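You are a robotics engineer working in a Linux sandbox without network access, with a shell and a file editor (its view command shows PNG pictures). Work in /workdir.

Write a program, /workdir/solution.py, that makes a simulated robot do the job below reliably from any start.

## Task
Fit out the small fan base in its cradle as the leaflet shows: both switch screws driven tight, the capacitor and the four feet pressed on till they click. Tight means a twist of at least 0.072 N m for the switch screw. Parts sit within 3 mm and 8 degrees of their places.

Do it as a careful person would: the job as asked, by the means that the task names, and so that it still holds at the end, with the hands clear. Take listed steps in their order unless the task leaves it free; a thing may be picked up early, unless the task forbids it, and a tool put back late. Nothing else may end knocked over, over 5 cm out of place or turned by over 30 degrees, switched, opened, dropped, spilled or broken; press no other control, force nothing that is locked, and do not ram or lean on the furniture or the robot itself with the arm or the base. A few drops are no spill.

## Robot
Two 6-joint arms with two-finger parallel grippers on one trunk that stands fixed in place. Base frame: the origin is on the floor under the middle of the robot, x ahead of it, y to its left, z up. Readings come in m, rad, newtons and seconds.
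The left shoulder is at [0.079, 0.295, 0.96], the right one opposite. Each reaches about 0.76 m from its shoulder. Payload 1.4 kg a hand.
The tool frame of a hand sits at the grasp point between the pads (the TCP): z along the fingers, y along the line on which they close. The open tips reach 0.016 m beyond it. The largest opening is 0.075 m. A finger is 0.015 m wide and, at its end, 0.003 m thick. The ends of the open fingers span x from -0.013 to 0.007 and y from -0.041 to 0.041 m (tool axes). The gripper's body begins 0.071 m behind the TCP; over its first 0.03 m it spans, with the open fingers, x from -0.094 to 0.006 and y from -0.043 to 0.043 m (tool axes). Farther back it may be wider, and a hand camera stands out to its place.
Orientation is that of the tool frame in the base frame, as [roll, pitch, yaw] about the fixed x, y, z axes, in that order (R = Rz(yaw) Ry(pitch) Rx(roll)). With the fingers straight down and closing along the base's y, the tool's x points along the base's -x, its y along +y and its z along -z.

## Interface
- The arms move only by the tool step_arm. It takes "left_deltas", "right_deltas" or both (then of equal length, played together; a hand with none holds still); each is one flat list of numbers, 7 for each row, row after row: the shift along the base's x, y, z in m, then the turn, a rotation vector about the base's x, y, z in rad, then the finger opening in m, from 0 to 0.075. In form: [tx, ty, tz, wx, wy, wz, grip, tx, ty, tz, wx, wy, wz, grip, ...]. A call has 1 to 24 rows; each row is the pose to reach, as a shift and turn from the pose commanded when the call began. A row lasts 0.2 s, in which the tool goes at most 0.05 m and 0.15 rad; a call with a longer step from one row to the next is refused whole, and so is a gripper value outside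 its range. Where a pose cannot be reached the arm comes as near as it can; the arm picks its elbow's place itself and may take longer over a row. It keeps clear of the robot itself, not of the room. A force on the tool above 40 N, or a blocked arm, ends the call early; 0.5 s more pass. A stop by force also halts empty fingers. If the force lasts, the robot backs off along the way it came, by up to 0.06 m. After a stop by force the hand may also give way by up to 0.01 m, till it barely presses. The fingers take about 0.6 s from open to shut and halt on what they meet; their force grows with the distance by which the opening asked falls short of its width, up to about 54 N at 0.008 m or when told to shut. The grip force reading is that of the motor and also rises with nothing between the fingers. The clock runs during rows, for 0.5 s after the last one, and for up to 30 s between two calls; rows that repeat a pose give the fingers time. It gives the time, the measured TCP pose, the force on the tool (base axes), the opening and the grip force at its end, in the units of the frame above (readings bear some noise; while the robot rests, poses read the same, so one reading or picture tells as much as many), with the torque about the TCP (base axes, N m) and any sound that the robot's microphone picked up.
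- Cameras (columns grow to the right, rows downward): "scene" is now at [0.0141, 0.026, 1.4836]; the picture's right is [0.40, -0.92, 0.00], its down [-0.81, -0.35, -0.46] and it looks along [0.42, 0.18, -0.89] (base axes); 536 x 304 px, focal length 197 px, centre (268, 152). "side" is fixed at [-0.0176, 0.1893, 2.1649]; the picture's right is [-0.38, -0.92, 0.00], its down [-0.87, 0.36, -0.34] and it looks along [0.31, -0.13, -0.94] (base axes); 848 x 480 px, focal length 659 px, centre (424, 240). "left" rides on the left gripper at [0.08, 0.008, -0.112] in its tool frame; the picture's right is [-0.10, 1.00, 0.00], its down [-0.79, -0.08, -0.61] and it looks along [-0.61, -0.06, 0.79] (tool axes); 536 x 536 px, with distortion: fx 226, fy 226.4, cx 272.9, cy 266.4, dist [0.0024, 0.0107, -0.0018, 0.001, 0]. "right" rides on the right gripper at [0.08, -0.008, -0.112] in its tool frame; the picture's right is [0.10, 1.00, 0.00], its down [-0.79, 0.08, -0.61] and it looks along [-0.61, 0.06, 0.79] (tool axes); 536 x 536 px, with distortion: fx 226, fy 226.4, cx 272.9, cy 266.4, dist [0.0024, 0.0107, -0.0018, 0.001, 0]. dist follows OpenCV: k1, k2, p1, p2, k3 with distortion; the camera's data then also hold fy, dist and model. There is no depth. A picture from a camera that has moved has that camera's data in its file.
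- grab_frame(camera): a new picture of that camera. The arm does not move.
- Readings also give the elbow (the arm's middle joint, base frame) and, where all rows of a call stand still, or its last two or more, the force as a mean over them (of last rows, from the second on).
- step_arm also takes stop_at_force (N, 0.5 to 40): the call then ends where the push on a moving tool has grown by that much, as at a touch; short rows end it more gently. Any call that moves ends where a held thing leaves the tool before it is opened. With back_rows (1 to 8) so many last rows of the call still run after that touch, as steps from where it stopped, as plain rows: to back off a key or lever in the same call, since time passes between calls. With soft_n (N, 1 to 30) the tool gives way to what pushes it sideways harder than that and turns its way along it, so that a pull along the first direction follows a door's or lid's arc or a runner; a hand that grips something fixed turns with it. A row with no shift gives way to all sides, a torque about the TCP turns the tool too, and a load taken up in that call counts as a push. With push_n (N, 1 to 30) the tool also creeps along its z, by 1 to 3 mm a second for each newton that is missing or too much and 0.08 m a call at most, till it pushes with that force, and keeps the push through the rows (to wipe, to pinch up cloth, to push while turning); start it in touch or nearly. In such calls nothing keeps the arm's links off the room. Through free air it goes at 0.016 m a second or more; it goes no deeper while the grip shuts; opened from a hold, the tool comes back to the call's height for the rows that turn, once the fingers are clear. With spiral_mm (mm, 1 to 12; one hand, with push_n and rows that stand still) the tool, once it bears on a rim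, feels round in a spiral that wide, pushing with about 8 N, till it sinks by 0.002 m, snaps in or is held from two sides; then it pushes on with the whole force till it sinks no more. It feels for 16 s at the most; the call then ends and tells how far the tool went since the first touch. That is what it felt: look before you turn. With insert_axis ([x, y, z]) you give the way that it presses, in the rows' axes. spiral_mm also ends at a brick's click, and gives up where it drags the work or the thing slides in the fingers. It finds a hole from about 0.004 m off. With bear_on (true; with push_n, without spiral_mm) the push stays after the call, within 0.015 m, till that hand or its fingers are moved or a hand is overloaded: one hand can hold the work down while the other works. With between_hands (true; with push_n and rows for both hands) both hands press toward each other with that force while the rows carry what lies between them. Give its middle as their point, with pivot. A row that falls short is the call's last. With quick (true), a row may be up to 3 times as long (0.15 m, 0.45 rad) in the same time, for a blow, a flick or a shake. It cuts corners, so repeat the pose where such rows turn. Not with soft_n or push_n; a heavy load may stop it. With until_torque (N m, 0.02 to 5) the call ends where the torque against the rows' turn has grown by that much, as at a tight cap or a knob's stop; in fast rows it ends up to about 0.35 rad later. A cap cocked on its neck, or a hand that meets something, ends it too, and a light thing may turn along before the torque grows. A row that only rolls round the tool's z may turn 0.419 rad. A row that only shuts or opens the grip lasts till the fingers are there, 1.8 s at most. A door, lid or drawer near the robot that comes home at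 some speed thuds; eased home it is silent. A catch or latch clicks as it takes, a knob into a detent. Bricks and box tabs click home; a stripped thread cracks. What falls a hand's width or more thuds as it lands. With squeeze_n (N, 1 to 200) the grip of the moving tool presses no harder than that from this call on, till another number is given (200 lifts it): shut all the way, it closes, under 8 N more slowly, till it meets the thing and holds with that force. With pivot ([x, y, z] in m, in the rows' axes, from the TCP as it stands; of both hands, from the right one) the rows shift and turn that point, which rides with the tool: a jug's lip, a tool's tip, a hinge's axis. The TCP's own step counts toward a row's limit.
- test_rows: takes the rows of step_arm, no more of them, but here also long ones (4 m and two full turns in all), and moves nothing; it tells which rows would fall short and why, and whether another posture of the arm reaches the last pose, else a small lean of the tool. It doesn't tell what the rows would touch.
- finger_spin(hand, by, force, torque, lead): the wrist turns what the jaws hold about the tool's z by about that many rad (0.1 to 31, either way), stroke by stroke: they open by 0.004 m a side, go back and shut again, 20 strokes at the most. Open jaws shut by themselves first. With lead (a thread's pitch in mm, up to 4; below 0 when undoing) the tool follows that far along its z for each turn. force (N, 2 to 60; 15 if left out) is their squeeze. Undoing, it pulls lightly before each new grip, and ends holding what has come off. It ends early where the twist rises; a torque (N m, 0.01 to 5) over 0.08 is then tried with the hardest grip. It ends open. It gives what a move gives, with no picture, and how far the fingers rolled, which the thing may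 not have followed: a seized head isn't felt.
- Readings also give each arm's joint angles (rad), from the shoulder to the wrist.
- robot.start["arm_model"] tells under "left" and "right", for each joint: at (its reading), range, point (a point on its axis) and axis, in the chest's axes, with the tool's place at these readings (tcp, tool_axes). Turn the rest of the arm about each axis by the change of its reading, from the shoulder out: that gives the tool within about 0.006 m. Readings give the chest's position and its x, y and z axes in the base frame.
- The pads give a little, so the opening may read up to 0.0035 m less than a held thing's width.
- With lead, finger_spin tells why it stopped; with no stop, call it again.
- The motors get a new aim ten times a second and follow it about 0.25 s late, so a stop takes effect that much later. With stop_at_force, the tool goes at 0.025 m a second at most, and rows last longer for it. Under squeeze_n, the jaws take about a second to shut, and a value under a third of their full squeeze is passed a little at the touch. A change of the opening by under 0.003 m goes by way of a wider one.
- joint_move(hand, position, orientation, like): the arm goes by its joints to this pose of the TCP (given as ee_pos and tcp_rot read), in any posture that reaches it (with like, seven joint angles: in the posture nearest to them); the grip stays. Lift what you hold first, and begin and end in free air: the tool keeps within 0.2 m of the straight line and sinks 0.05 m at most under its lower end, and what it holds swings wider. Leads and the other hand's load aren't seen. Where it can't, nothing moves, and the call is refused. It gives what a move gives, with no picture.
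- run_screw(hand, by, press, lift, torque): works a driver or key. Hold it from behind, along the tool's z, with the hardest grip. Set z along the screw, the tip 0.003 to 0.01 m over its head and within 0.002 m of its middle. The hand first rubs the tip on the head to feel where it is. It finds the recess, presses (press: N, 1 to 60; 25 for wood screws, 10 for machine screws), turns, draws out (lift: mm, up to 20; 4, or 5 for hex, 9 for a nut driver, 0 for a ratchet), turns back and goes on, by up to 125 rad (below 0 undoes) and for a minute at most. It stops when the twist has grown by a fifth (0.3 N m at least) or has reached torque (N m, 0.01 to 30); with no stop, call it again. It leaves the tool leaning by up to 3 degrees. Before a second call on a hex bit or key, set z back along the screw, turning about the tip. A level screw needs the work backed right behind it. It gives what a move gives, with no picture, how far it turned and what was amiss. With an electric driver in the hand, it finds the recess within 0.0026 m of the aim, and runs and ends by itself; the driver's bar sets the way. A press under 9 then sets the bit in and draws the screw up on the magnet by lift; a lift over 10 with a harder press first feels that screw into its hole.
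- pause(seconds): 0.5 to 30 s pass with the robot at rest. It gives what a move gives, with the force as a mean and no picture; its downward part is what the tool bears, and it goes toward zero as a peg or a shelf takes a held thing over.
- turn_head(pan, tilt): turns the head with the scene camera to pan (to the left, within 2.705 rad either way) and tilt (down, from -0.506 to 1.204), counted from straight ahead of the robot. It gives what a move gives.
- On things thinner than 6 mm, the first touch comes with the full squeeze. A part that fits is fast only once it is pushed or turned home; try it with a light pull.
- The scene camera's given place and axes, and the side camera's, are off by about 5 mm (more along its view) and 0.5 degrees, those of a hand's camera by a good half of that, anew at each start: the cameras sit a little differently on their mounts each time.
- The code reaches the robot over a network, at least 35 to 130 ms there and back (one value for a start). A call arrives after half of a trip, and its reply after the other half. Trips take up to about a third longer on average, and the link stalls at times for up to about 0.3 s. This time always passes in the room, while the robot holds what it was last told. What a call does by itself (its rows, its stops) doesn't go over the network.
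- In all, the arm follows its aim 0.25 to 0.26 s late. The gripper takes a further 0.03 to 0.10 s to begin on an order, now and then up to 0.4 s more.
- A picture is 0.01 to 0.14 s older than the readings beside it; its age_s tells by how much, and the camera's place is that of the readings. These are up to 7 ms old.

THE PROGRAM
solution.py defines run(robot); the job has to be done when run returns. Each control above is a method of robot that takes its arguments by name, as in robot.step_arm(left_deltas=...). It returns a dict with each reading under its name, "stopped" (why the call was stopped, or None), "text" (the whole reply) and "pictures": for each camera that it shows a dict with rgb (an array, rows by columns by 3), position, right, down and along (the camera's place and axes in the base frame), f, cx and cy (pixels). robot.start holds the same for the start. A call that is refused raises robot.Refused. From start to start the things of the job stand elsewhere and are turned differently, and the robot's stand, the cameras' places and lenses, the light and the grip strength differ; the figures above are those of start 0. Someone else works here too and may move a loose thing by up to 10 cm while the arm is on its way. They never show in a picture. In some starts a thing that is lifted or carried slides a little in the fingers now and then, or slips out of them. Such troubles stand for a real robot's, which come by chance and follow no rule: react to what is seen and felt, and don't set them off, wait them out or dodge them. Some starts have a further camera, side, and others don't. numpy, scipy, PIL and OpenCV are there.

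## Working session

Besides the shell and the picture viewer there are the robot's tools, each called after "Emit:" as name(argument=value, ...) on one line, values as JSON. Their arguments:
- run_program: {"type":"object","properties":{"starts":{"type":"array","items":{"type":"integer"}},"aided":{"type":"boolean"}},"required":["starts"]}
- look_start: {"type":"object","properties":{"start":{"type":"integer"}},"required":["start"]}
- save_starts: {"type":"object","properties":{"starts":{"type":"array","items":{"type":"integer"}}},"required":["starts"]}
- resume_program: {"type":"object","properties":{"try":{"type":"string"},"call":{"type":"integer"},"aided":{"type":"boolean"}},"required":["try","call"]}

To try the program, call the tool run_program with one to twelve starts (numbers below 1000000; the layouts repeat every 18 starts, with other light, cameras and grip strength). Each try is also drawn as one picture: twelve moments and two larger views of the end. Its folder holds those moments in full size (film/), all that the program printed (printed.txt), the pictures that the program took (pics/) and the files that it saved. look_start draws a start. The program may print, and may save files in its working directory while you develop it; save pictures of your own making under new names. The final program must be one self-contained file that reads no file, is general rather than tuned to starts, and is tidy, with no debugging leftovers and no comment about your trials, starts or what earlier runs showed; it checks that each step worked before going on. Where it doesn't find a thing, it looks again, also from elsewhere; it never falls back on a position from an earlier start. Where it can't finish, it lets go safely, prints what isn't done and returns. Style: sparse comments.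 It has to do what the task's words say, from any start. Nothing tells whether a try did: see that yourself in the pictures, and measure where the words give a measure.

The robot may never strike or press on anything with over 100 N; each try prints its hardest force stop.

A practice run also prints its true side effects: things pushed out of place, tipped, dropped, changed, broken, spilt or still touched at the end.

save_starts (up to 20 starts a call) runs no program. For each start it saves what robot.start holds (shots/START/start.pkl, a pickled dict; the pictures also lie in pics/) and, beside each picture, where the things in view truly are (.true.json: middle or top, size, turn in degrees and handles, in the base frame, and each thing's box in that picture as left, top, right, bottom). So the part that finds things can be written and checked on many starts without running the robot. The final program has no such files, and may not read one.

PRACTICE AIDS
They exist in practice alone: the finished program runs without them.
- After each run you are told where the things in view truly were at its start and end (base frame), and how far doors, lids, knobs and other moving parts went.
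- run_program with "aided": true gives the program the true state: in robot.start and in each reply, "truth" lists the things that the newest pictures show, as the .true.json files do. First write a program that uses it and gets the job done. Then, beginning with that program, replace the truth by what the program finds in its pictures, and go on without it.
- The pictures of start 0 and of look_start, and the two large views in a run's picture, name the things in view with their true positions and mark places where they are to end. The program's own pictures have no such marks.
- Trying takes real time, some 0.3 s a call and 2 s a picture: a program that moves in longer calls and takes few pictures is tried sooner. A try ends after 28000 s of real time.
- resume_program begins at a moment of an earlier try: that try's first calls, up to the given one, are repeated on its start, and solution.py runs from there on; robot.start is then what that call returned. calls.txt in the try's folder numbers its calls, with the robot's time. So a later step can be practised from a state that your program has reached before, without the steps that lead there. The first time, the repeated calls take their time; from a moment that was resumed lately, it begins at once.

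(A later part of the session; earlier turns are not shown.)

```bash
cd /workdir && cat src/find.py src/screw.py
```

```text
# ---------------------------------------------------------------- finding the parts

COMPASS = np.array([[math.cos(a), math.sin(a)] for a in np.arange(16) * math.pi / 8])
FAMILY = {GREY: (GREY, BENCH), RED: (RED,), YELLOW: (YELLOW,), BLUE: (BLUE,), GREEN: (GREEN, MAT), WOOD: (WOOD,)}
USUALLY_AT = {'plate': (0, 0.3, 0), 'driver': (0.1, -0.3, 0)}


def paint(view, mask, shape, T, value=1):
    M = inv(view.T) @ T
    for corners in shape.corners:
        X = apply(M, corners)
        if (X[:, 2] > 0.005).sum() > 2:
            uv = view.pixels(X[X[:, 2] > 0.005])
            cv2.fillConvexPoly(mask, cv2.convexHull(np.round(uv * 8).astype(np.int32)), value, shift=3)
    return mask


def grown(mask, by):
    return cv2.dilate(mask.astype(np.uint8), cv2.getStructuringElement(cv2.MORPH_ELLIPSE, (2 * by + 1,) * 2)) > 0


def sort_colours(view):
    """Gives the view a colour name for each pixel, its shade against the bench, and a mask of what stands out."""
    L = np.log(view.img + 6)
    hue = np.stack([L[..., 0] - L[..., 1], L[..., 2] - L[..., 1]], -1)
    bright, arm = hue[::4, ::4][L[::4, ::4, 1] > 4.5], view.arm
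    tint = arm.tint
    for within in (0.1, 0.07, 0.05, 0.05):
        near = bright[np.linalg.norm(bright - tint, axis=1) < within]
        tint = np.median(near, 0) if len(near) > 1200 else tint
    arm.tint = arm.tint + (tint - arm.tint) * 0.5
    view.colour = np.array([cdist(row - tint, HUES, 'sqeuclidean').argmin(1) for row in hue], np.uint8)
    light, plain = L[::4, ::4, 1], (view.colour[::4, ::4] == BENCH) & (L[::4, ::4, 1] > 4.2)
    weight = plain
    for _ in range(2):
        share = cv2.GaussianBlur(weight.astype(np.float32), (0, 0), 7)
        level = (cv2.GaussianBlur(light * weight, (0, 0), 7) + 5e-3) / (share + 1e-3)
        weight = plain & (abs(light - level) < 0.2)
    view.shade = (L[..., 1] - cv2.resize(level, L.shape[1::-1])).astype(np.float16)
    view.odd = (view.colour != BENCH) | (view.shade < -0.6) | (view.shade > 0.22)


class Blob:
    def __init__(self, view, pixels, unsure):
        reach = pixels @ COMPASS.T
        ends = pixels[reach.argmax(0)]
        self.reach, self.middle = reach.max(0) + 0.4, pixels.mean(0)
        self.sure = ~unsure[ends[:, 1], ends[:, 0]]
        self.shade = float(np.median(view.shade[pixels[:, 1], pixels[:, 0]]))


def blobs(view, colour, hidden):
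    mask = view.odd & np.isin(view.colour, FAMILY[colour]) & ~hidden
    others = view.odd & ~mask & ~hidden & (cv2.erode(view.odd.astype(np.uint8), np.ones((5, 5))) > 0)
    strong = np.isin(view.colour, (RED, YELLOW, BLUE, TEAL, GREEN, WOOD)) & others
    strong = cv2.morphologyEx(strong.astype(np.uint8), cv2.MORPH_OPEN, np.ones((4, 4)))
    if colour == GREY:
        mask &= ~grown(strong & (view.colour != WOOD), 2)
    unsure = grown(hidden, 2) | (grown(strong, 3) if colour == GREY else False) | (grown(others, 2) if colour == WOOD else False)
    unsure[:3], unsure[-3:], unsure[:, :3], unsure[:, -3:] = True, True, True, True
    solid = cv2.morphologyEx(mask.astype(np.uint8), cv2.MORPH_CLOSE, np.ones((3, 3)))
    if colour != GREY:
        solid = cv2.morphologyEx(solid, cv2.MORPH_OPEN, np.ones((3, 3)))
    count, names, stats, _ = cv2.connectedComponentsWithStats(solid)
    for k in np.nonzero(stats[1:, 4] > 14)[0] + 1:
        x, y, w, h = stats[k, :4]
        yield Blob(view, np.argwhere(names[y:y + h, x:x + w] == k)[:, ::-1] + (x, y), unsure)


def guesses(view, blob, kind, floor):
    """Ways the part could lie to cover the blob, as (misfit, rest, pose), the best first."""
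    out = []
    if blob.sure.sum() < 9:
        return out
    for index, rest in enumerate(kind.rests):
        upright = abs(rest[2, 2]) > 0.99
        yaws = np.arange(0, 2 * math.pi / (len(kind.turns) if upright else 1) - 1e-6, math.pi / 12)
        turned_ = np.array([flat(0, 0, floor, a) @ rest for a in yaws])
        pts = kind.blob @ turned_[:, :3, :3].transpose(0, 2, 1) + turned_[:, None, :3, 3]
        level = (pts[0, :, 2].max() + pts[0, :, 2].min()) / 2
        middle, weight = np.tile(blob.middle, (len(yaws), 1)), blob.sure + 0.02
        solver = np.linalg.pinv(COMPASS * weight[:, None]) * weight
        for turn in range(3):
            at = view.on_level(middle, level) * (1, 1, 0)
            uv = view.project((pts + at[:, None]).reshape(-1, 3)).reshape(len(yaws), -1, 2)
            reach = (uv @ COMPASS.T).max(1)
            step = (blob.reach - reach) @ solver.T
            left = blob.reach - reach - step @ COMPASS.T
            left -= np.clip(np.average(left, 1, weight), -0.5, 0.5 if kind.colour == GREY else 1.2)[:, None]
            size = (reach[:, :8] + reach[:, 8:]).mean(1)
            misfit = np.sqrt(np.mean(np.where(blob.sure, left, np.maximum(left, 0)) ** 2, 1) * 16 / blob.sure.sum()) / (size + 10)
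            middle = middle + step
            if misfit.min() > 0.2:
                break
        at = view.on_level(middle, level) * (1, 1, 0)
        dips = np.nonzero((misfit <= np.roll(misfit, 1)) & (misfit <= np.roll(misfit, -1)) & (misfit < 0.085))[0]
        out += [(misfit[k], index, shifted(turned_[k], at[k])) for k in dips]
    return sorted(out, key=lambda g: g[0] + 0.012 * (g[1] > 0))


def lying(kind, T, slack=0.004, spin=0.2):
    """The stiffness of a pose on the bench, for fit_edges."""
    R = np.kron(np.eye(2), T[:3, :3])
    height, lean = kind.give
    stiff = R.T @ np.diag(1 / np.square([slack, slack, height * MM, lean, lean, spin])) @ R
    stiff[5, 5] += 1e6 * kind.round
    return stiff


class Sighting:
    def __init__(self, name, rest, T, score, view):
        self.name, self.rest, self.T, self.score, self.view = name, rest, T, score, view
        self.at = apply(T, KINDS[name].middle)
        self.weight = 1 / np.linalg.norm(self.at - view.T[:3, 3]) ** 2


def sightings(view, names, hidden, where, floor=TABLE):
    """The parts of these names that the picture may show at places which pass the test where."""
    out = []
    for colour in {KINDS[name].colour for name in names}:
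        for blob in blobs(view, colour, hidden):
            if view.rays(blob.middle)[0, 2] > -0.15 or not where(view.on_level(blob.middle, floor + 0.012)[0]):
                continue
            options = [(misfit + 0.012 * (rest > 0), name, rest, T) for name in names
                       if KINDS[name].colour == colour and KINDS[name].off_shade(blob.shade) < 0.35
                       for misfit, rest, T in guesses(view, blob, KINDS[name], floor)[:3]]
            options.sort(key=lambda o: o[0])
            for misfit, name, rest, T in options[:4]:
                if misfit < options[0][0] + 0.03:
                    kind = KINDS[name]
                    reaches = (8, 6, 4, 3, 2, 1.5) if kind.shape.ball[3] > 0.04 else (3, 2, 1.5, 1.5)
                    fit = fit_edges(kind.shape, T, [view], lying(kind, T), reaches)
                    score = fit.share - 7 * misfit - kind.off_shade(blob.shade) - 0.015 * (~blob.sure).sum()
                    out.append(Sighting(name, rest, fit.T, score, view))
                    out[-1].dbg = (fit.share, misfit, blob.shade, blob.sure.sum())
    return out


def agree(seen, wanted):
    """Sort sightings into things, the best attested first. wanted: how many there are of each name."""
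    wanted, found = dict(wanted), []
    seen = [s for s in seen if s.score > 0.2]
    while True:
        best = (0.0, None)
        for seed in seen:
            if wanted.get(seed.name, 0) > 0:
                near, votes = 0.006 + 0.1 * KINDS[seed.name].shape.ball[3], {}
                for s in seen:
                    if (s.name, s.rest) == (seed.name, seed.rest) and np.linalg.norm(s.at - seed.at) < near:
                        votes[s.view] = max(votes.get(s.view, 0), (s.score - 0.2) ** 2 * s.weight * (0.75 if s.rest else 1))
                merit = sum(votes.values()) + (seed.score - 0.2) ** 2 * seed.weight
                best = (merit, seed) if merit > best[0] else best
        merit, seed = best
        if seed is None:
            return found
        seed.merit = merit
        found.append(seed)
        wanted[seed.name] -= 1
        back, shape = inv(seed.T), KINDS[seed.name].shape
        seen = [s for s in seen if shape.depth(apply(back, [s.at]))[0] > 0.006 or {s.name, seed.name} == {'driver', 'tool block'}]


class Clutter:
    """The space taken by whatever else stands on the bench, carved out of the pictures."""
    STEP, LOW, CELLS = 0.005, np.array([-0.32, -0.56, 0.003]), (104, 200, 20)

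    def __init__(self, base, views):
        self.back = inv(base)
        cells = (*self.CELLS[:2], 10)
        pts = apply(base, np.indices(cells).reshape(3, -1).T * self.STEP + self.LOW)
        empty, filled, low = np.zeros(len(pts), bool), np.zeros(len(pts), int), np.arange(len(pts))
        for view, known in views:
            X = apply(inv(view.T), pts[low])
            uv = view.pixels(X)
            ok = view.inside(uv) & (X[:, 2] > 0.02) & (np.linalg.norm(X, axis=1) < 0.5)
            x, y = np.round(uv[ok]).astype(int).T
            odd = cv2.morphologyEx((view.odd & (view.colour != MAT)).astype(np.uint8), cv2.MORPH_OPEN, np.ones((3, 3))) > 0
            empty[low[ok]] |= ~grown(odd | known, 2)[y, x]
            filled[low[ok]] += (odd & ~known)[y, x]
            low = low[~empty[low]]
        solid = ndimage.binary_opening(((filled > 1) & ~empty).reshape(cells), np.ones((2, 2, 1)))
        solid = np.pad(solid, ((0, 0), (0, 0), (0, self.CELLS[2] - cells[2])))
        self.field = ndimage.distance_transform_edt(~solid).astype(np.float32) * self.STEP - 0.002

    def distance(self, pts):
        cell = (apply(self.back, pts) - self.LOW) / self.STEP
        return ndimage.map_coordinates(self.field, cell.T, order=1, mode='nearest') + np.maximum(cell[:, 2] - self.CELLS[2], 0) * self.STEP


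def screened(bench, view, wide=False):
    """The pixels in which the robot, the fixtures or the known things may stand."""
    if not hasattr(view, 'odd'):
        sort_colours(view)
    hands, rest, leaflet = np.zeros((3,) + view.odd.shape, np.uint8)
    paint(view, hands, hand_shape(round(view.gap / MM)), view.tool)
    paint(view, hands, hand_shape(round(view.beside[1] / MM)), view.beside[0])
    for shape, T in bench.solids():
        paint(view, leaflet if shape is LEAFLET else rest, shape, T)
    leaflet = grown(leaflet, 2) & ~np.isin(view.colour, (YELLOW, WOOD, BENCH))
    return grown(hands, 4) | leaflet | (grown(rest, 3) if wide else grown(rest & view.odd, 1))


def study(bench, view, names):
    def on_bench(p):
        x, y, _ = apply(inv(bench.base), p)
        return -0.35 < x < 0.3 and -0.55 < y < 0.45 and np.linalg.norm(p - view.T[:3, 3]) < 0.55

    bench.dress(view)
    view.hiders += [(BASE, bench.base, 0), (CRADLE, bench.base, 0)]
    seen = sightings(view, names, screened(bench, view), on_bench)
    vars(view).pop('img', None)
    return seen


def glance(bench, target, distance, **how):
    """A picture of the point by the nearer free hand."""
    for arm in sorted(bench.arms, key=lambda a: np.linalg.norm(target - a.root)):
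        if arm.load is None:
            if np.linalg.norm((bench.other(arm).tool()[:3, 3] - target)[:2]) < 0.25:
                bench.park(bench.other(arm))
            view = bench.look_at(arm, target, distance, **how)
            if view is not None:
                return view
    return None


def search(bench, wanted, views, near=None):
    """Find the wanted things: in the pictures at hand, by a closer look at what is in doubt, and by looking round."""
    seen = [s for view in views for s in study(bench, view, list(wanted))]
    spots = [(-0.16, y, 0) for y in (0, -0.25, 0.25)] + [(0.12, y, 0) for y in (0.1, -0.1, -0.3)] + [(0, 0.3, 0), (0, -0.3, 0)]
    spots, checked = list(apply(bench.base, spots)), []
    if near is not None:
        spots = [np.r_[near[:2] + 0.09 * d, TABLE] for d in [np.zeros(2), *COMPASS[2::4]]] + spots
    for _ in range(20):
        found = agree(seen, wanted)
        missing = [name for name in wanted if sum(s.name == name for s in found) < wanted[name] and 'block' not in name]
        looks = [sum(np.linalg.norm(s.at - p) < 0.02 for p in checked) for s in found]
        doubtful = [(s, n) for s, n in zip(found, looks) if n < (s.merit < 12 and s.rest > 0) + (s.merit < 5 or s.rest > 0) and 'block' not in s.name]
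        say('search', [(s.name, s.rest, round(float(s.merit), 1)) for s in found if s.merit < 9 or s.rest], 'missing', missing)
        if doubtful:
            s, n = doubtful[0]
            checked.append(s.at)
            view = glance(bench, s.at, 0.13 + 1.6 * KINDS[s.name].shape.ball[3], **({'spin': 1.1} if n else {}))
        elif missing and spots:
            k = min(range(len(spots)), key=lambda k: np.linalg.norm(spots[k] - apply(bench.base, USUALLY_AT[missing[0]]))) \
                if missing[0] in USUALLY_AT and near is None else 0
            view = glance(bench, spots.pop(k), 0.32 if 'plate' in missing else 0.24)
        else:
            break
        if view is not None:
            views.append(view)
            new = study(bench, view, list(wanted))
            if doubtful and not view.hidden(s.at[None])[0] and not any(np.linalg.norm(o.at - s.at) < 0.015 and o.score > 0.2 for o in new):
                seen = [o for o in seen if o.name != s.name or np.linalg.norm(o.at - s.at) > 0.015]
            seen += new
    return agree(seen, wanted)


def recover(bench, thing, near):
    """Find a thing again that is not where it was."""
    thing.T = None
    found = search(bench, {thing.name: 1}, [], near)
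    if not found:
        raise Trouble('the %s is not to be found' % thing.name)
    thing.T, thing.rest = found[0].T, found[0].rest


def survey(bench):
    """Calibrate both arms on the base, and find every part."""
    views = []
    for arm in bench.arms:
        arm.anchor()
        bench.park(arm)
    bench.find_base()
    for arm in bench.arms:
        own = []
        for spin, tilt, grip in ((0, 0.2, OPEN), (1.3, 0.2, 0.05), (-1.3, 0.2, 0.03), (0, 0.7, OPEN)):
            arm.grip = grip
            own.append(bench.look_at(arm, apply(bench.base, (0, 0, 0.06)), 0.24, spin=spin, tilt=tilt))
        arm.grip = 0.02
        spots = [(-0.16, 0.22, 0.24), (-0.17, 0, 0.24), (0.12, 0.06, 0.24), (0.02, 0.28, 0.32), (0.12, -0.12, 0.24)] if arm.side > 0 else \
            [(-0.17, -0.12, 0.24), (-0.14, -0.32, 0.24), (0.11, -0.3, 0.28), (0.1, -0.14, 0.24)]
        own += [bench.look_at(arm, apply(bench.base, (x, y, 0)), distance) for x, y, distance in spots]
        own = [view for view in own if view is not None]
        arm.measure_mount(own)
        for view in own:
            vars(view).pop('img', None)
        views += own
        bench.park(arm)
    for _ in range(3):
        bench.rig.improve()
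    bench.learning = False
    for s in search(bench, {name: NUMBER.get(name, 1) for name in KINDS}, views):
        bench.things.append(Thing(s.name, s.T, s.rest))
    bench.clutter = Clutter(bench.base, [(view, screened(bench, view, True)) for view in views])
< truncated lines 298-384 >
...elf, tip, yaw):
        return flat(*tip, yaw) @ inv(self.facing())

    def see(self, stand=None):
        view = stand.look(self.bench, self.arm) if stand else self.bench.look(self.arm)
        slide = handle_end(view, view.load)
        if slide is not None:
            self.driver.held = self.driver.held @ pose(None, EZ * slide)
        if slide is None or abs(slide) > 0.001: say('  slide', slide)
        self.view = view
        return view

    def swing(self, point):
        """Turn the driver about its handle, as it does in the pads, so that its tip lies on the upright line through the point."""
        d = apply(inv(self.arm.tool() @ self.driver.held), np.r_[point[:2], self.tip()[2]]) / 0.11
        self.driver.held = self.driver.held @ pose(None, EZ * 0.11) @ pose(rot((d[1], -d[0], 0))) @ pose(None, -EZ * 0.11)

    def sight(self, view, stand, wide):
        """Find how the driver leans in its stand."""
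        driver, top = self.driver, stand.top(self.bench)
        unhide(view, driver.T)
        hinge = pose(None, EZ * (top[2] - driver.T[2, 3]))
        prior = pose(driver.T[:3, :3], top) @ inv(hinge)
        A = adjoint(inv(hinge))
        stiff = A.T @ np.diag(1 / np.square([stand.play, stand.play, 0.001] + [0.1 if wide else 0.015] * 2 + [1e-3])) @ A
        leans = [(0, 0)] + ([d * r for r, n in ((0.06, 3), (0.12, 2), (0.18, 1)) for d in COMPASS[::n]] if wide else list(COMPASS[::4] * 0.03))
        fit = best_fit(view, DRIVER, [prior @ hinge @ pose(rot((*d, 0))) @ inv(hinge) for d in leans], stiff, prior, (6, 4, 3, 2, 1.5, 1.5))
        say('  sight', 'share %.2f n %d' % (fit.share, fit.count), 'lean', fit.T[:2, 2] * 1e3, 'tip z %.1f' % (fit.T[2, 3] * 1e3), tru('screwdriver'), pic=(view, DRIVER, fit.T))
        if fit.share > 0.35:
            driver.T = fit.T
        return fit.share > 0.35

    def take(self, arm, G, yaw):
        bench, driver, stand = self.bench, self.driver, self.stand
        bench.park(bench.other(arm))

        def at(back):
            """The closing pads set it upright between them; along them the hand goes by how it leans."""
            top, turn = stand.top(bench), flat(0, 0, 0, yaw)
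            lean = pose(rot(EY * math.asin(driver.T[:3, 2] @ turn[:3, 0])))
            return pose(None, top) @ turn @ lean @ pose(None, EZ * (driver.T[2, 3] - top[2])) @ G @ pose(None, -EZ * back)

        def watched(back):
            self.sight(stand.look(bench, arm), stand, False)
            return at(back)

        arm.grip = OPEN
        if not (bench.face(arm, stand.top(bench) + EZ * 0.05, 0.22) and self.sight(stand.look(bench, arm), stand, True)):
            raise Trouble('the driver is not in its stand')
        bench.travel(arm, arm.solve(at(0.05))[0])
        arm.follow([arm.solve(watched(0.025))[0], arm.solve(at(0))[0]], pace=0.4)
        off = arm.settle(lambda: watched(0), leeway(flat(0, 0, 0, yaw)[:3, :3], (2, 1.3, 2), (20, 25, 50)), tries=6)
        arm.fingers(0)
        say('take driver', arm.name, 'off %.1f gap %.1f' % (off, arm.gap * 1e3), tru('screwdriver'))
        if not 0.017 < arm.gap < 0.026:
            arm.fingers(OPEN)
            back_off(bench, arm, driver, 0.06)
            raise Trouble('the driver is not gripped')
        stand.look(bench, arm)
        slip = untwist(inv(at(0)) @ arm.tool())
        driver.held = inv(G @ twist(slip * (1, 0, 1, 0, 1, 0))) @ flat(0, 0, 0, yaw_of(driver.T) - yaw)
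        depth, start = stand.top(bench)[2] - driver.T[2, 3], arm.tool()
        driver.T, driver.width, arm.load, self.arm, self.stand = None, 0.0234, driver, arm, None
        axis = (start @ driver.held)[:3, 2]
        arm.follow([arm.solve(shifted(start, axis * s))[0] for s in np.linspace(0, depth + 0.015, 6)[1:]], pace=0.3)
        view = self.see()
        unhide(view, view.load)
        T = view.tool @ self.facing()
        fit = fit_edges(DRIVER, T, [view], [3e-4, 0.002, 3e-4, 0.02, 0.002, 0.001], (5, 4, 3, 2, 1.5, 1.5))
        say('  in hand', 'share %.2f' % fit.share, untwist(inv(T) @ fit.T) * 1e3, 'grip', untwist(G @ self.facing()) * 1e3, tru('screwdriver'), pic=(view, DRIVER, fit.T))
        if fit.share > 0.4:
            driver.held = inv(view.tool) @ fit.T @ inv(self.facing()) @ driver.held

    def hover(self, point, yaw, stand=None):
        arm, tool = self.arm, self.tool(point, yaw)
        self.bench.travel(arm, self.bench.raised(arm, arm.solve(tool)[0], 0.03))
        self.see(stand)
        arm.follow([arm.solve(self.tool(point + EZ * 0.008, yaw))[0]], pace=0.3)

    def point(self, where, yaw, fine, stand=None):
        def watched():
            self.see(stand)
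            return self.tool(where(), yaw)

        n = len(self.arm.dbg)
        off = aim(self.arm, watched, self.driver.held[:3, 3], 0.005, fine, 30, 70, 6)
        say(' point %.1f n %d q2 %.2f' % (off, len(self.arm.dbg) - n, self.arm.q[2]), (self.tip() - where()) * 1e3)

    def put(self, stand, yaw):
        bench, arm, driver = self.bench, self.arm, self.driver
        self.hover(stand.top(bench), yaw, stand)

        def depth():
            self.see(stand)
            say('  depth', (self.tip() - stand.top(bench)) * 1e3, tru('screwdriver'))
            return (stand.top(bench) - self.tip())[2]

        for aside in ((0, 0), (3, 0), (-3, 0), (0, 2.5), (0, -2.5), (5.5, 0), (-5.5, 0), (8, 0), (-8, 0)):
            aside = apply(flat(0, 0, 0, yaw), (*aside, 0)) * MM
            self.point(lambda: stand.top(bench) + aside, yaw, 1.0, stand)
            arm.dip((self.tip() - stand.top(bench))[2] + 0.007)
            arm.shake([arm.q, arm.solve(self.tool(stand.top(bench) + aside - EZ * 0.009, yaw))[0]], [0.9] * 4, -EZ * 2, driver.held[:3, 3])
            if depth() > 0.005:
                break
            arm.follow([arm.solve(self.tool(stand.top(bench) + EZ * 0.008, yaw))[0]], pace=0.3)
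        else:
            raise Trouble('the driver does not go into its stand')
        self.swing(stand.top(bench))
        deep = (stand.top(bench) - self.tip())[2]
        while deep < 0.04:
            path = [arm.solve(self.tool(stand.top(bench) - EZ * (deep + s), yaw))[0] for s in (0.006, 0.012)]
            arm.shake([arm.q] + path, [0.8] * 4, -EZ * 1.5, driver.held[:3, 3])
            before, deep = deep, depth()
            if deep < before + 0.003:
                break
        arm.shake([arm.q], [0.6] * 2)
        T, tool = arm.tool() @ driver.held, arm.tool()
        driver.T, driver.held, arm.load, self.arm, self.stand = flat(*(stand.top(bench) - EZ * deep), yaw_of(T)), None, None, None, stand
        arm.fingers(OPEN)
        arm.follow([arm.solve(tool @ pose(None, -EZ * s))[0] for s in (0.02, 0.04, 0.06)], pace=0.4)
        say('stood', 'deep %.1f' % (deep * 1e3), 'yaw off home %.0f' % math.degrees(wrap(yaw_of(T) - self.home)), tru('screwdriver'))

    def turns(self, arm, G, seat):
        return sweep(self.bench, arm, G, apply(self.bench.base @ seat.T, EZ * self.HEAD), (-0.007, 0.007), self.driver)

    def ready(self, arm, G, seat, creep=0.0):
        """How much more than a stroke the hand can swing at the screw, also after the driver has crept in the pads."""
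        leans = [G @ pose(rot(EY * a)) for a in {0, creep}]
        return min(np.ptp(yaws) if len(yaws) else 0 for yaws in (self.turns(arm, H, seat) for H in leans)) - self.STROKE

    def grips(self):
        return [(arm, driver_grip(lean, height), abs(lean - 45) / 30 + abs(height - 100) / 30) for arm in self.bench.arms for lean, height in self.GRIPS]

    def fetch(self, seats):
        """Get the driver into a hand that can turn the first of the screws, by way of a post if need be."""
        bench, driver = self.bench, self.driver
        for arm in bench.arms:
            arm.fix = np.eye(4)
        options = []
        for arm, G, cost in self.grips():
            spare = [self.ready(arm, G, seat, -0.1) for seat in seats]
            if spare[0] > 0:
                options.append((cost + sum(3 * (s <= 0) - min(max(s, 0), 0.5) for s in spare), arm, G))
        if self.stand is self.block:
            direct = [(cost, arm, G, self.block.yaws(bench, arm, G, driver)) for cost, arm, G in options]
            direct = [option for option in direct if len(option[3]) > 2]
            if direct:
                _, arm, G, yaws = min(direct, key=lambda o: o[0])
                say('direct', arm.name, np.degrees(math.acos(-G[2, 2])), G[2, 3], np.degrees(yaws[[0, -1]]))
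                return self.take(arm, G, middle(yaws))
            first = [(cost - 0.05 * min(12, len(yaws), max(len(p.yaws(bench, arm, G, driver)) for p in self.posts)) * 5, arm, G, yaws)
                     for arm, G, cost in self.grips() for yaws in [self.block.yaws(bench, arm, G, driver)] if len(yaws)]
            if not first:
                raise Trouble('the driver is out of reach')
            _, arm, G, yaws = min(first, key=lambda o: o[0])
            say('first', arm.name, np.degrees(math.acos(-G[2, 2])), G[2, 3], np.degrees(yaws[[0, -1]]))
            self.take(arm, G, middle(yaws))
        ways = []
        for post in self.posts if self.arm else [self.stand]:
            puts = post.yaws(bench, self.arm, inv(self.facing()), driver) if self.arm else np.zeros(9)
            for cost, arm, G in sorted(options, key=lambda o: o[0])[:6] if len(puts) else []:
                yaws = post.yaws(bench, arm, G, driver)
                if len(yaws):
                    ways.append((cost + 5 / len(puts) + 5 / len(yaws), post, middle(puts), arm, G, middle(yaws)))
        if not ways:
            raise Trouble('no hand can turn the screw')
        _, post, put, arm, G, yaw = min(ways, key=lambda w: w[0])
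        say('relay', post.own * 1e3, arm.name, np.degrees(math.acos(-G[2, 2])), G[2, 3])
        if self.arm:
            self.put(post, put)
        self.take(arm, G, yaw)

    def put_back(self):
        """Stand the driver in its block, turned as it was found."""
        bench, driver = self.bench, self.driver

        def edge(yaws):
            return 1 / np.minimum(np.arange(len(yaws)) + 1, len(yaws) - np.arange(len(yaws))) ** 2

        for last in (False, True):
            arm, G = self.arm, inv(self.facing())
            arm.fix = np.eye(4)
            ahead = yaw_of(G @ driver.held) - self.home
            yaws = self.block.yaws(bench, arm, G, driver)
            cost = (wrap(yaws + ahead) / 0.15) ** 2 + edge(yaws)
            if len(yaws) and (last or cost.min() < 3):
                return self.put(self.block, yaws[cost.argmin()])
            ways = []
            for other, H, own in self.grips():
                c = self.block.yaws(bench, other, H, driver)
                for post in self.posts if len(c) else []:
                    a, b = post.yaws(bench, arm, G, driver), post.yaws(bench, other, H, driver)
                    if len(a) and len(b):
                        (A, B, C), (ea, eb, ec) = np.ix_(a, b, c), np.ix_(edge(a), edge(b), edge(c))
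                        cost = (wrap(A + ahead - B + C) / 0.15) ** 2 + 3 * (ea + eb + ec)
                        i, j, _ = np.unravel_index(cost.argmin(), cost.shape)
                        ways.append((cost.min() + own, post, a[i], other, H, b[j]))
            if last or not ways:
                break
            _, post, put, other, H, yaw = min(ways, key=lambda w: w[0])
            say('relay back', post.own * 1e3, other.name, np.degrees(math.acos(-H[2, 2])), H[2, 3])
            self.put(post, put)
            self.take(other, H, yaw)
        raise Trouble('the driver cannot be put back')

    def tighten(self, seat, seats):
        bench, driver = self.bench, self.driver
        head = apply(bench.base @ seat.T, EZ * self.HEAD)
        deep, misses, twists, end = self.RECESS, 0, [], None
        for stroke in range(self.MOST):
            if self.arm is None or self.ready(self.arm, inv(self.facing()), seat) < -0.1:
                self.fetch(seats)
                twists, end = [], None
            arm = self.arm
            yaws = self.turns(arm, inv(self.facing()), seat)
            span = min(self.STROKE, np.ptp(yaws))
            if end is None:
                end = middle(yaws) - span / 2
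                self.hover(head + EZ * (self.RECESS - deep), end + span)
            end = np.clip(end, yaws[-1], yaws[0] - span)
            top = head + EZ * (self.RECESS - deep)
            now = end + wrap(yaw_of(arm.tool() @ self.facing()) - end - span / 2) + span / 2
            arm.follow([arm.solve(self.tool(top + EZ * 0.008, yaw))[0] for yaw in np.linspace(now, end + span, 8)[1:]])
            aside = np.array([(0, 0), (0, 0), (2.5, 0), (-2.5, 0), (0, 2), (0, -2), (5, 0), (-5, 0), (2.5, 2), (-2.5, -2), (2.5, -2), (-2.5, 2)][misses % 12]) * MM

            def place(yaw, z):
                return apply(flat(head[0], head[1], z, yaw), (*aside, 0))

            self.point(lambda: place(end + span, top[2]), end + span, 0.9)
            arm.dip(self.tip()[2] - top[2] + 0.006)
            self.see()
            level, felt = self.tip()[2], []
            say(' dip', stroke, (self.tip() - top) * 1e3, 'aside', aside * 1e3)
            for piece in range(3 * (level > top[2] - 0.0052)):
                path = np.linspace(end + span * (1 - piece / 3), end + span * (2 - piece) / 3, 4)[1:]
                arm.follow([arm.solve(self.tool(place(yaw, level), yaw))[0] for yaw in path], force=-EZ * (5 if len(twists) < 15 else 7), at=driver.held[:3, 3])
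                felt.append(arm.reply[arm.name + '_ft_torque'][2])
                if len(twists) > 2 and felt[-1] > np.median(twists, 0)[piece] + 0.22:
                    break
            tight = len(twists) > 2 and felt and felt[-1] > np.median(twists, 0)[len(felt) - 1] + 0.22
            self.see()
            sunk = top[2] - self.tip()[2]
            say(' end', stroke, (arm.tool() @ self.facing())[:3, :3].T @ (self.tip() - top) * 1e3, 'deep %.1f' % (deep * 1e3), 'felt', felt, 'lean %.0f' % math.degrees(math.acos(-driver.held[2, 2])),
                [(c[0][2], c[1]) for c in tru('screw', head)], pic=(self.view, SCREW, bench.base @ shifted(seat.T, EZ * (self.RECESS - deep))) if stroke % 6 == 0 else None)
            if felt and 0.0015 < sunk < 0.0052 and np.linalg.norm((self.tip() - head)[:2]) < 0.008:
                self.swing(head)
                deep, misses = min(self.RECESS + 0.0055, deep + (sunk - self.RECESS) * 0.5), 0
                twists += [felt] * (len(felt) == 3)
            else:
                misses += 1
            tool = arm.tool()
            arm.follow([arm.solve(shifted(tool, EZ * z))[0] for z in (0.002, sunk + 0.008)], pace=0.5)
            if tight:
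                say('TIGHT', stroke)
                return
        if self.MOST < 40: return
        raise Trouble('a switch screw is not tight')

    MOST = 60

    def run(self, seats):
        for k, seat in enumerate(seats):
            self.tighten(seat, seats[k:])
        self.put_back()
```

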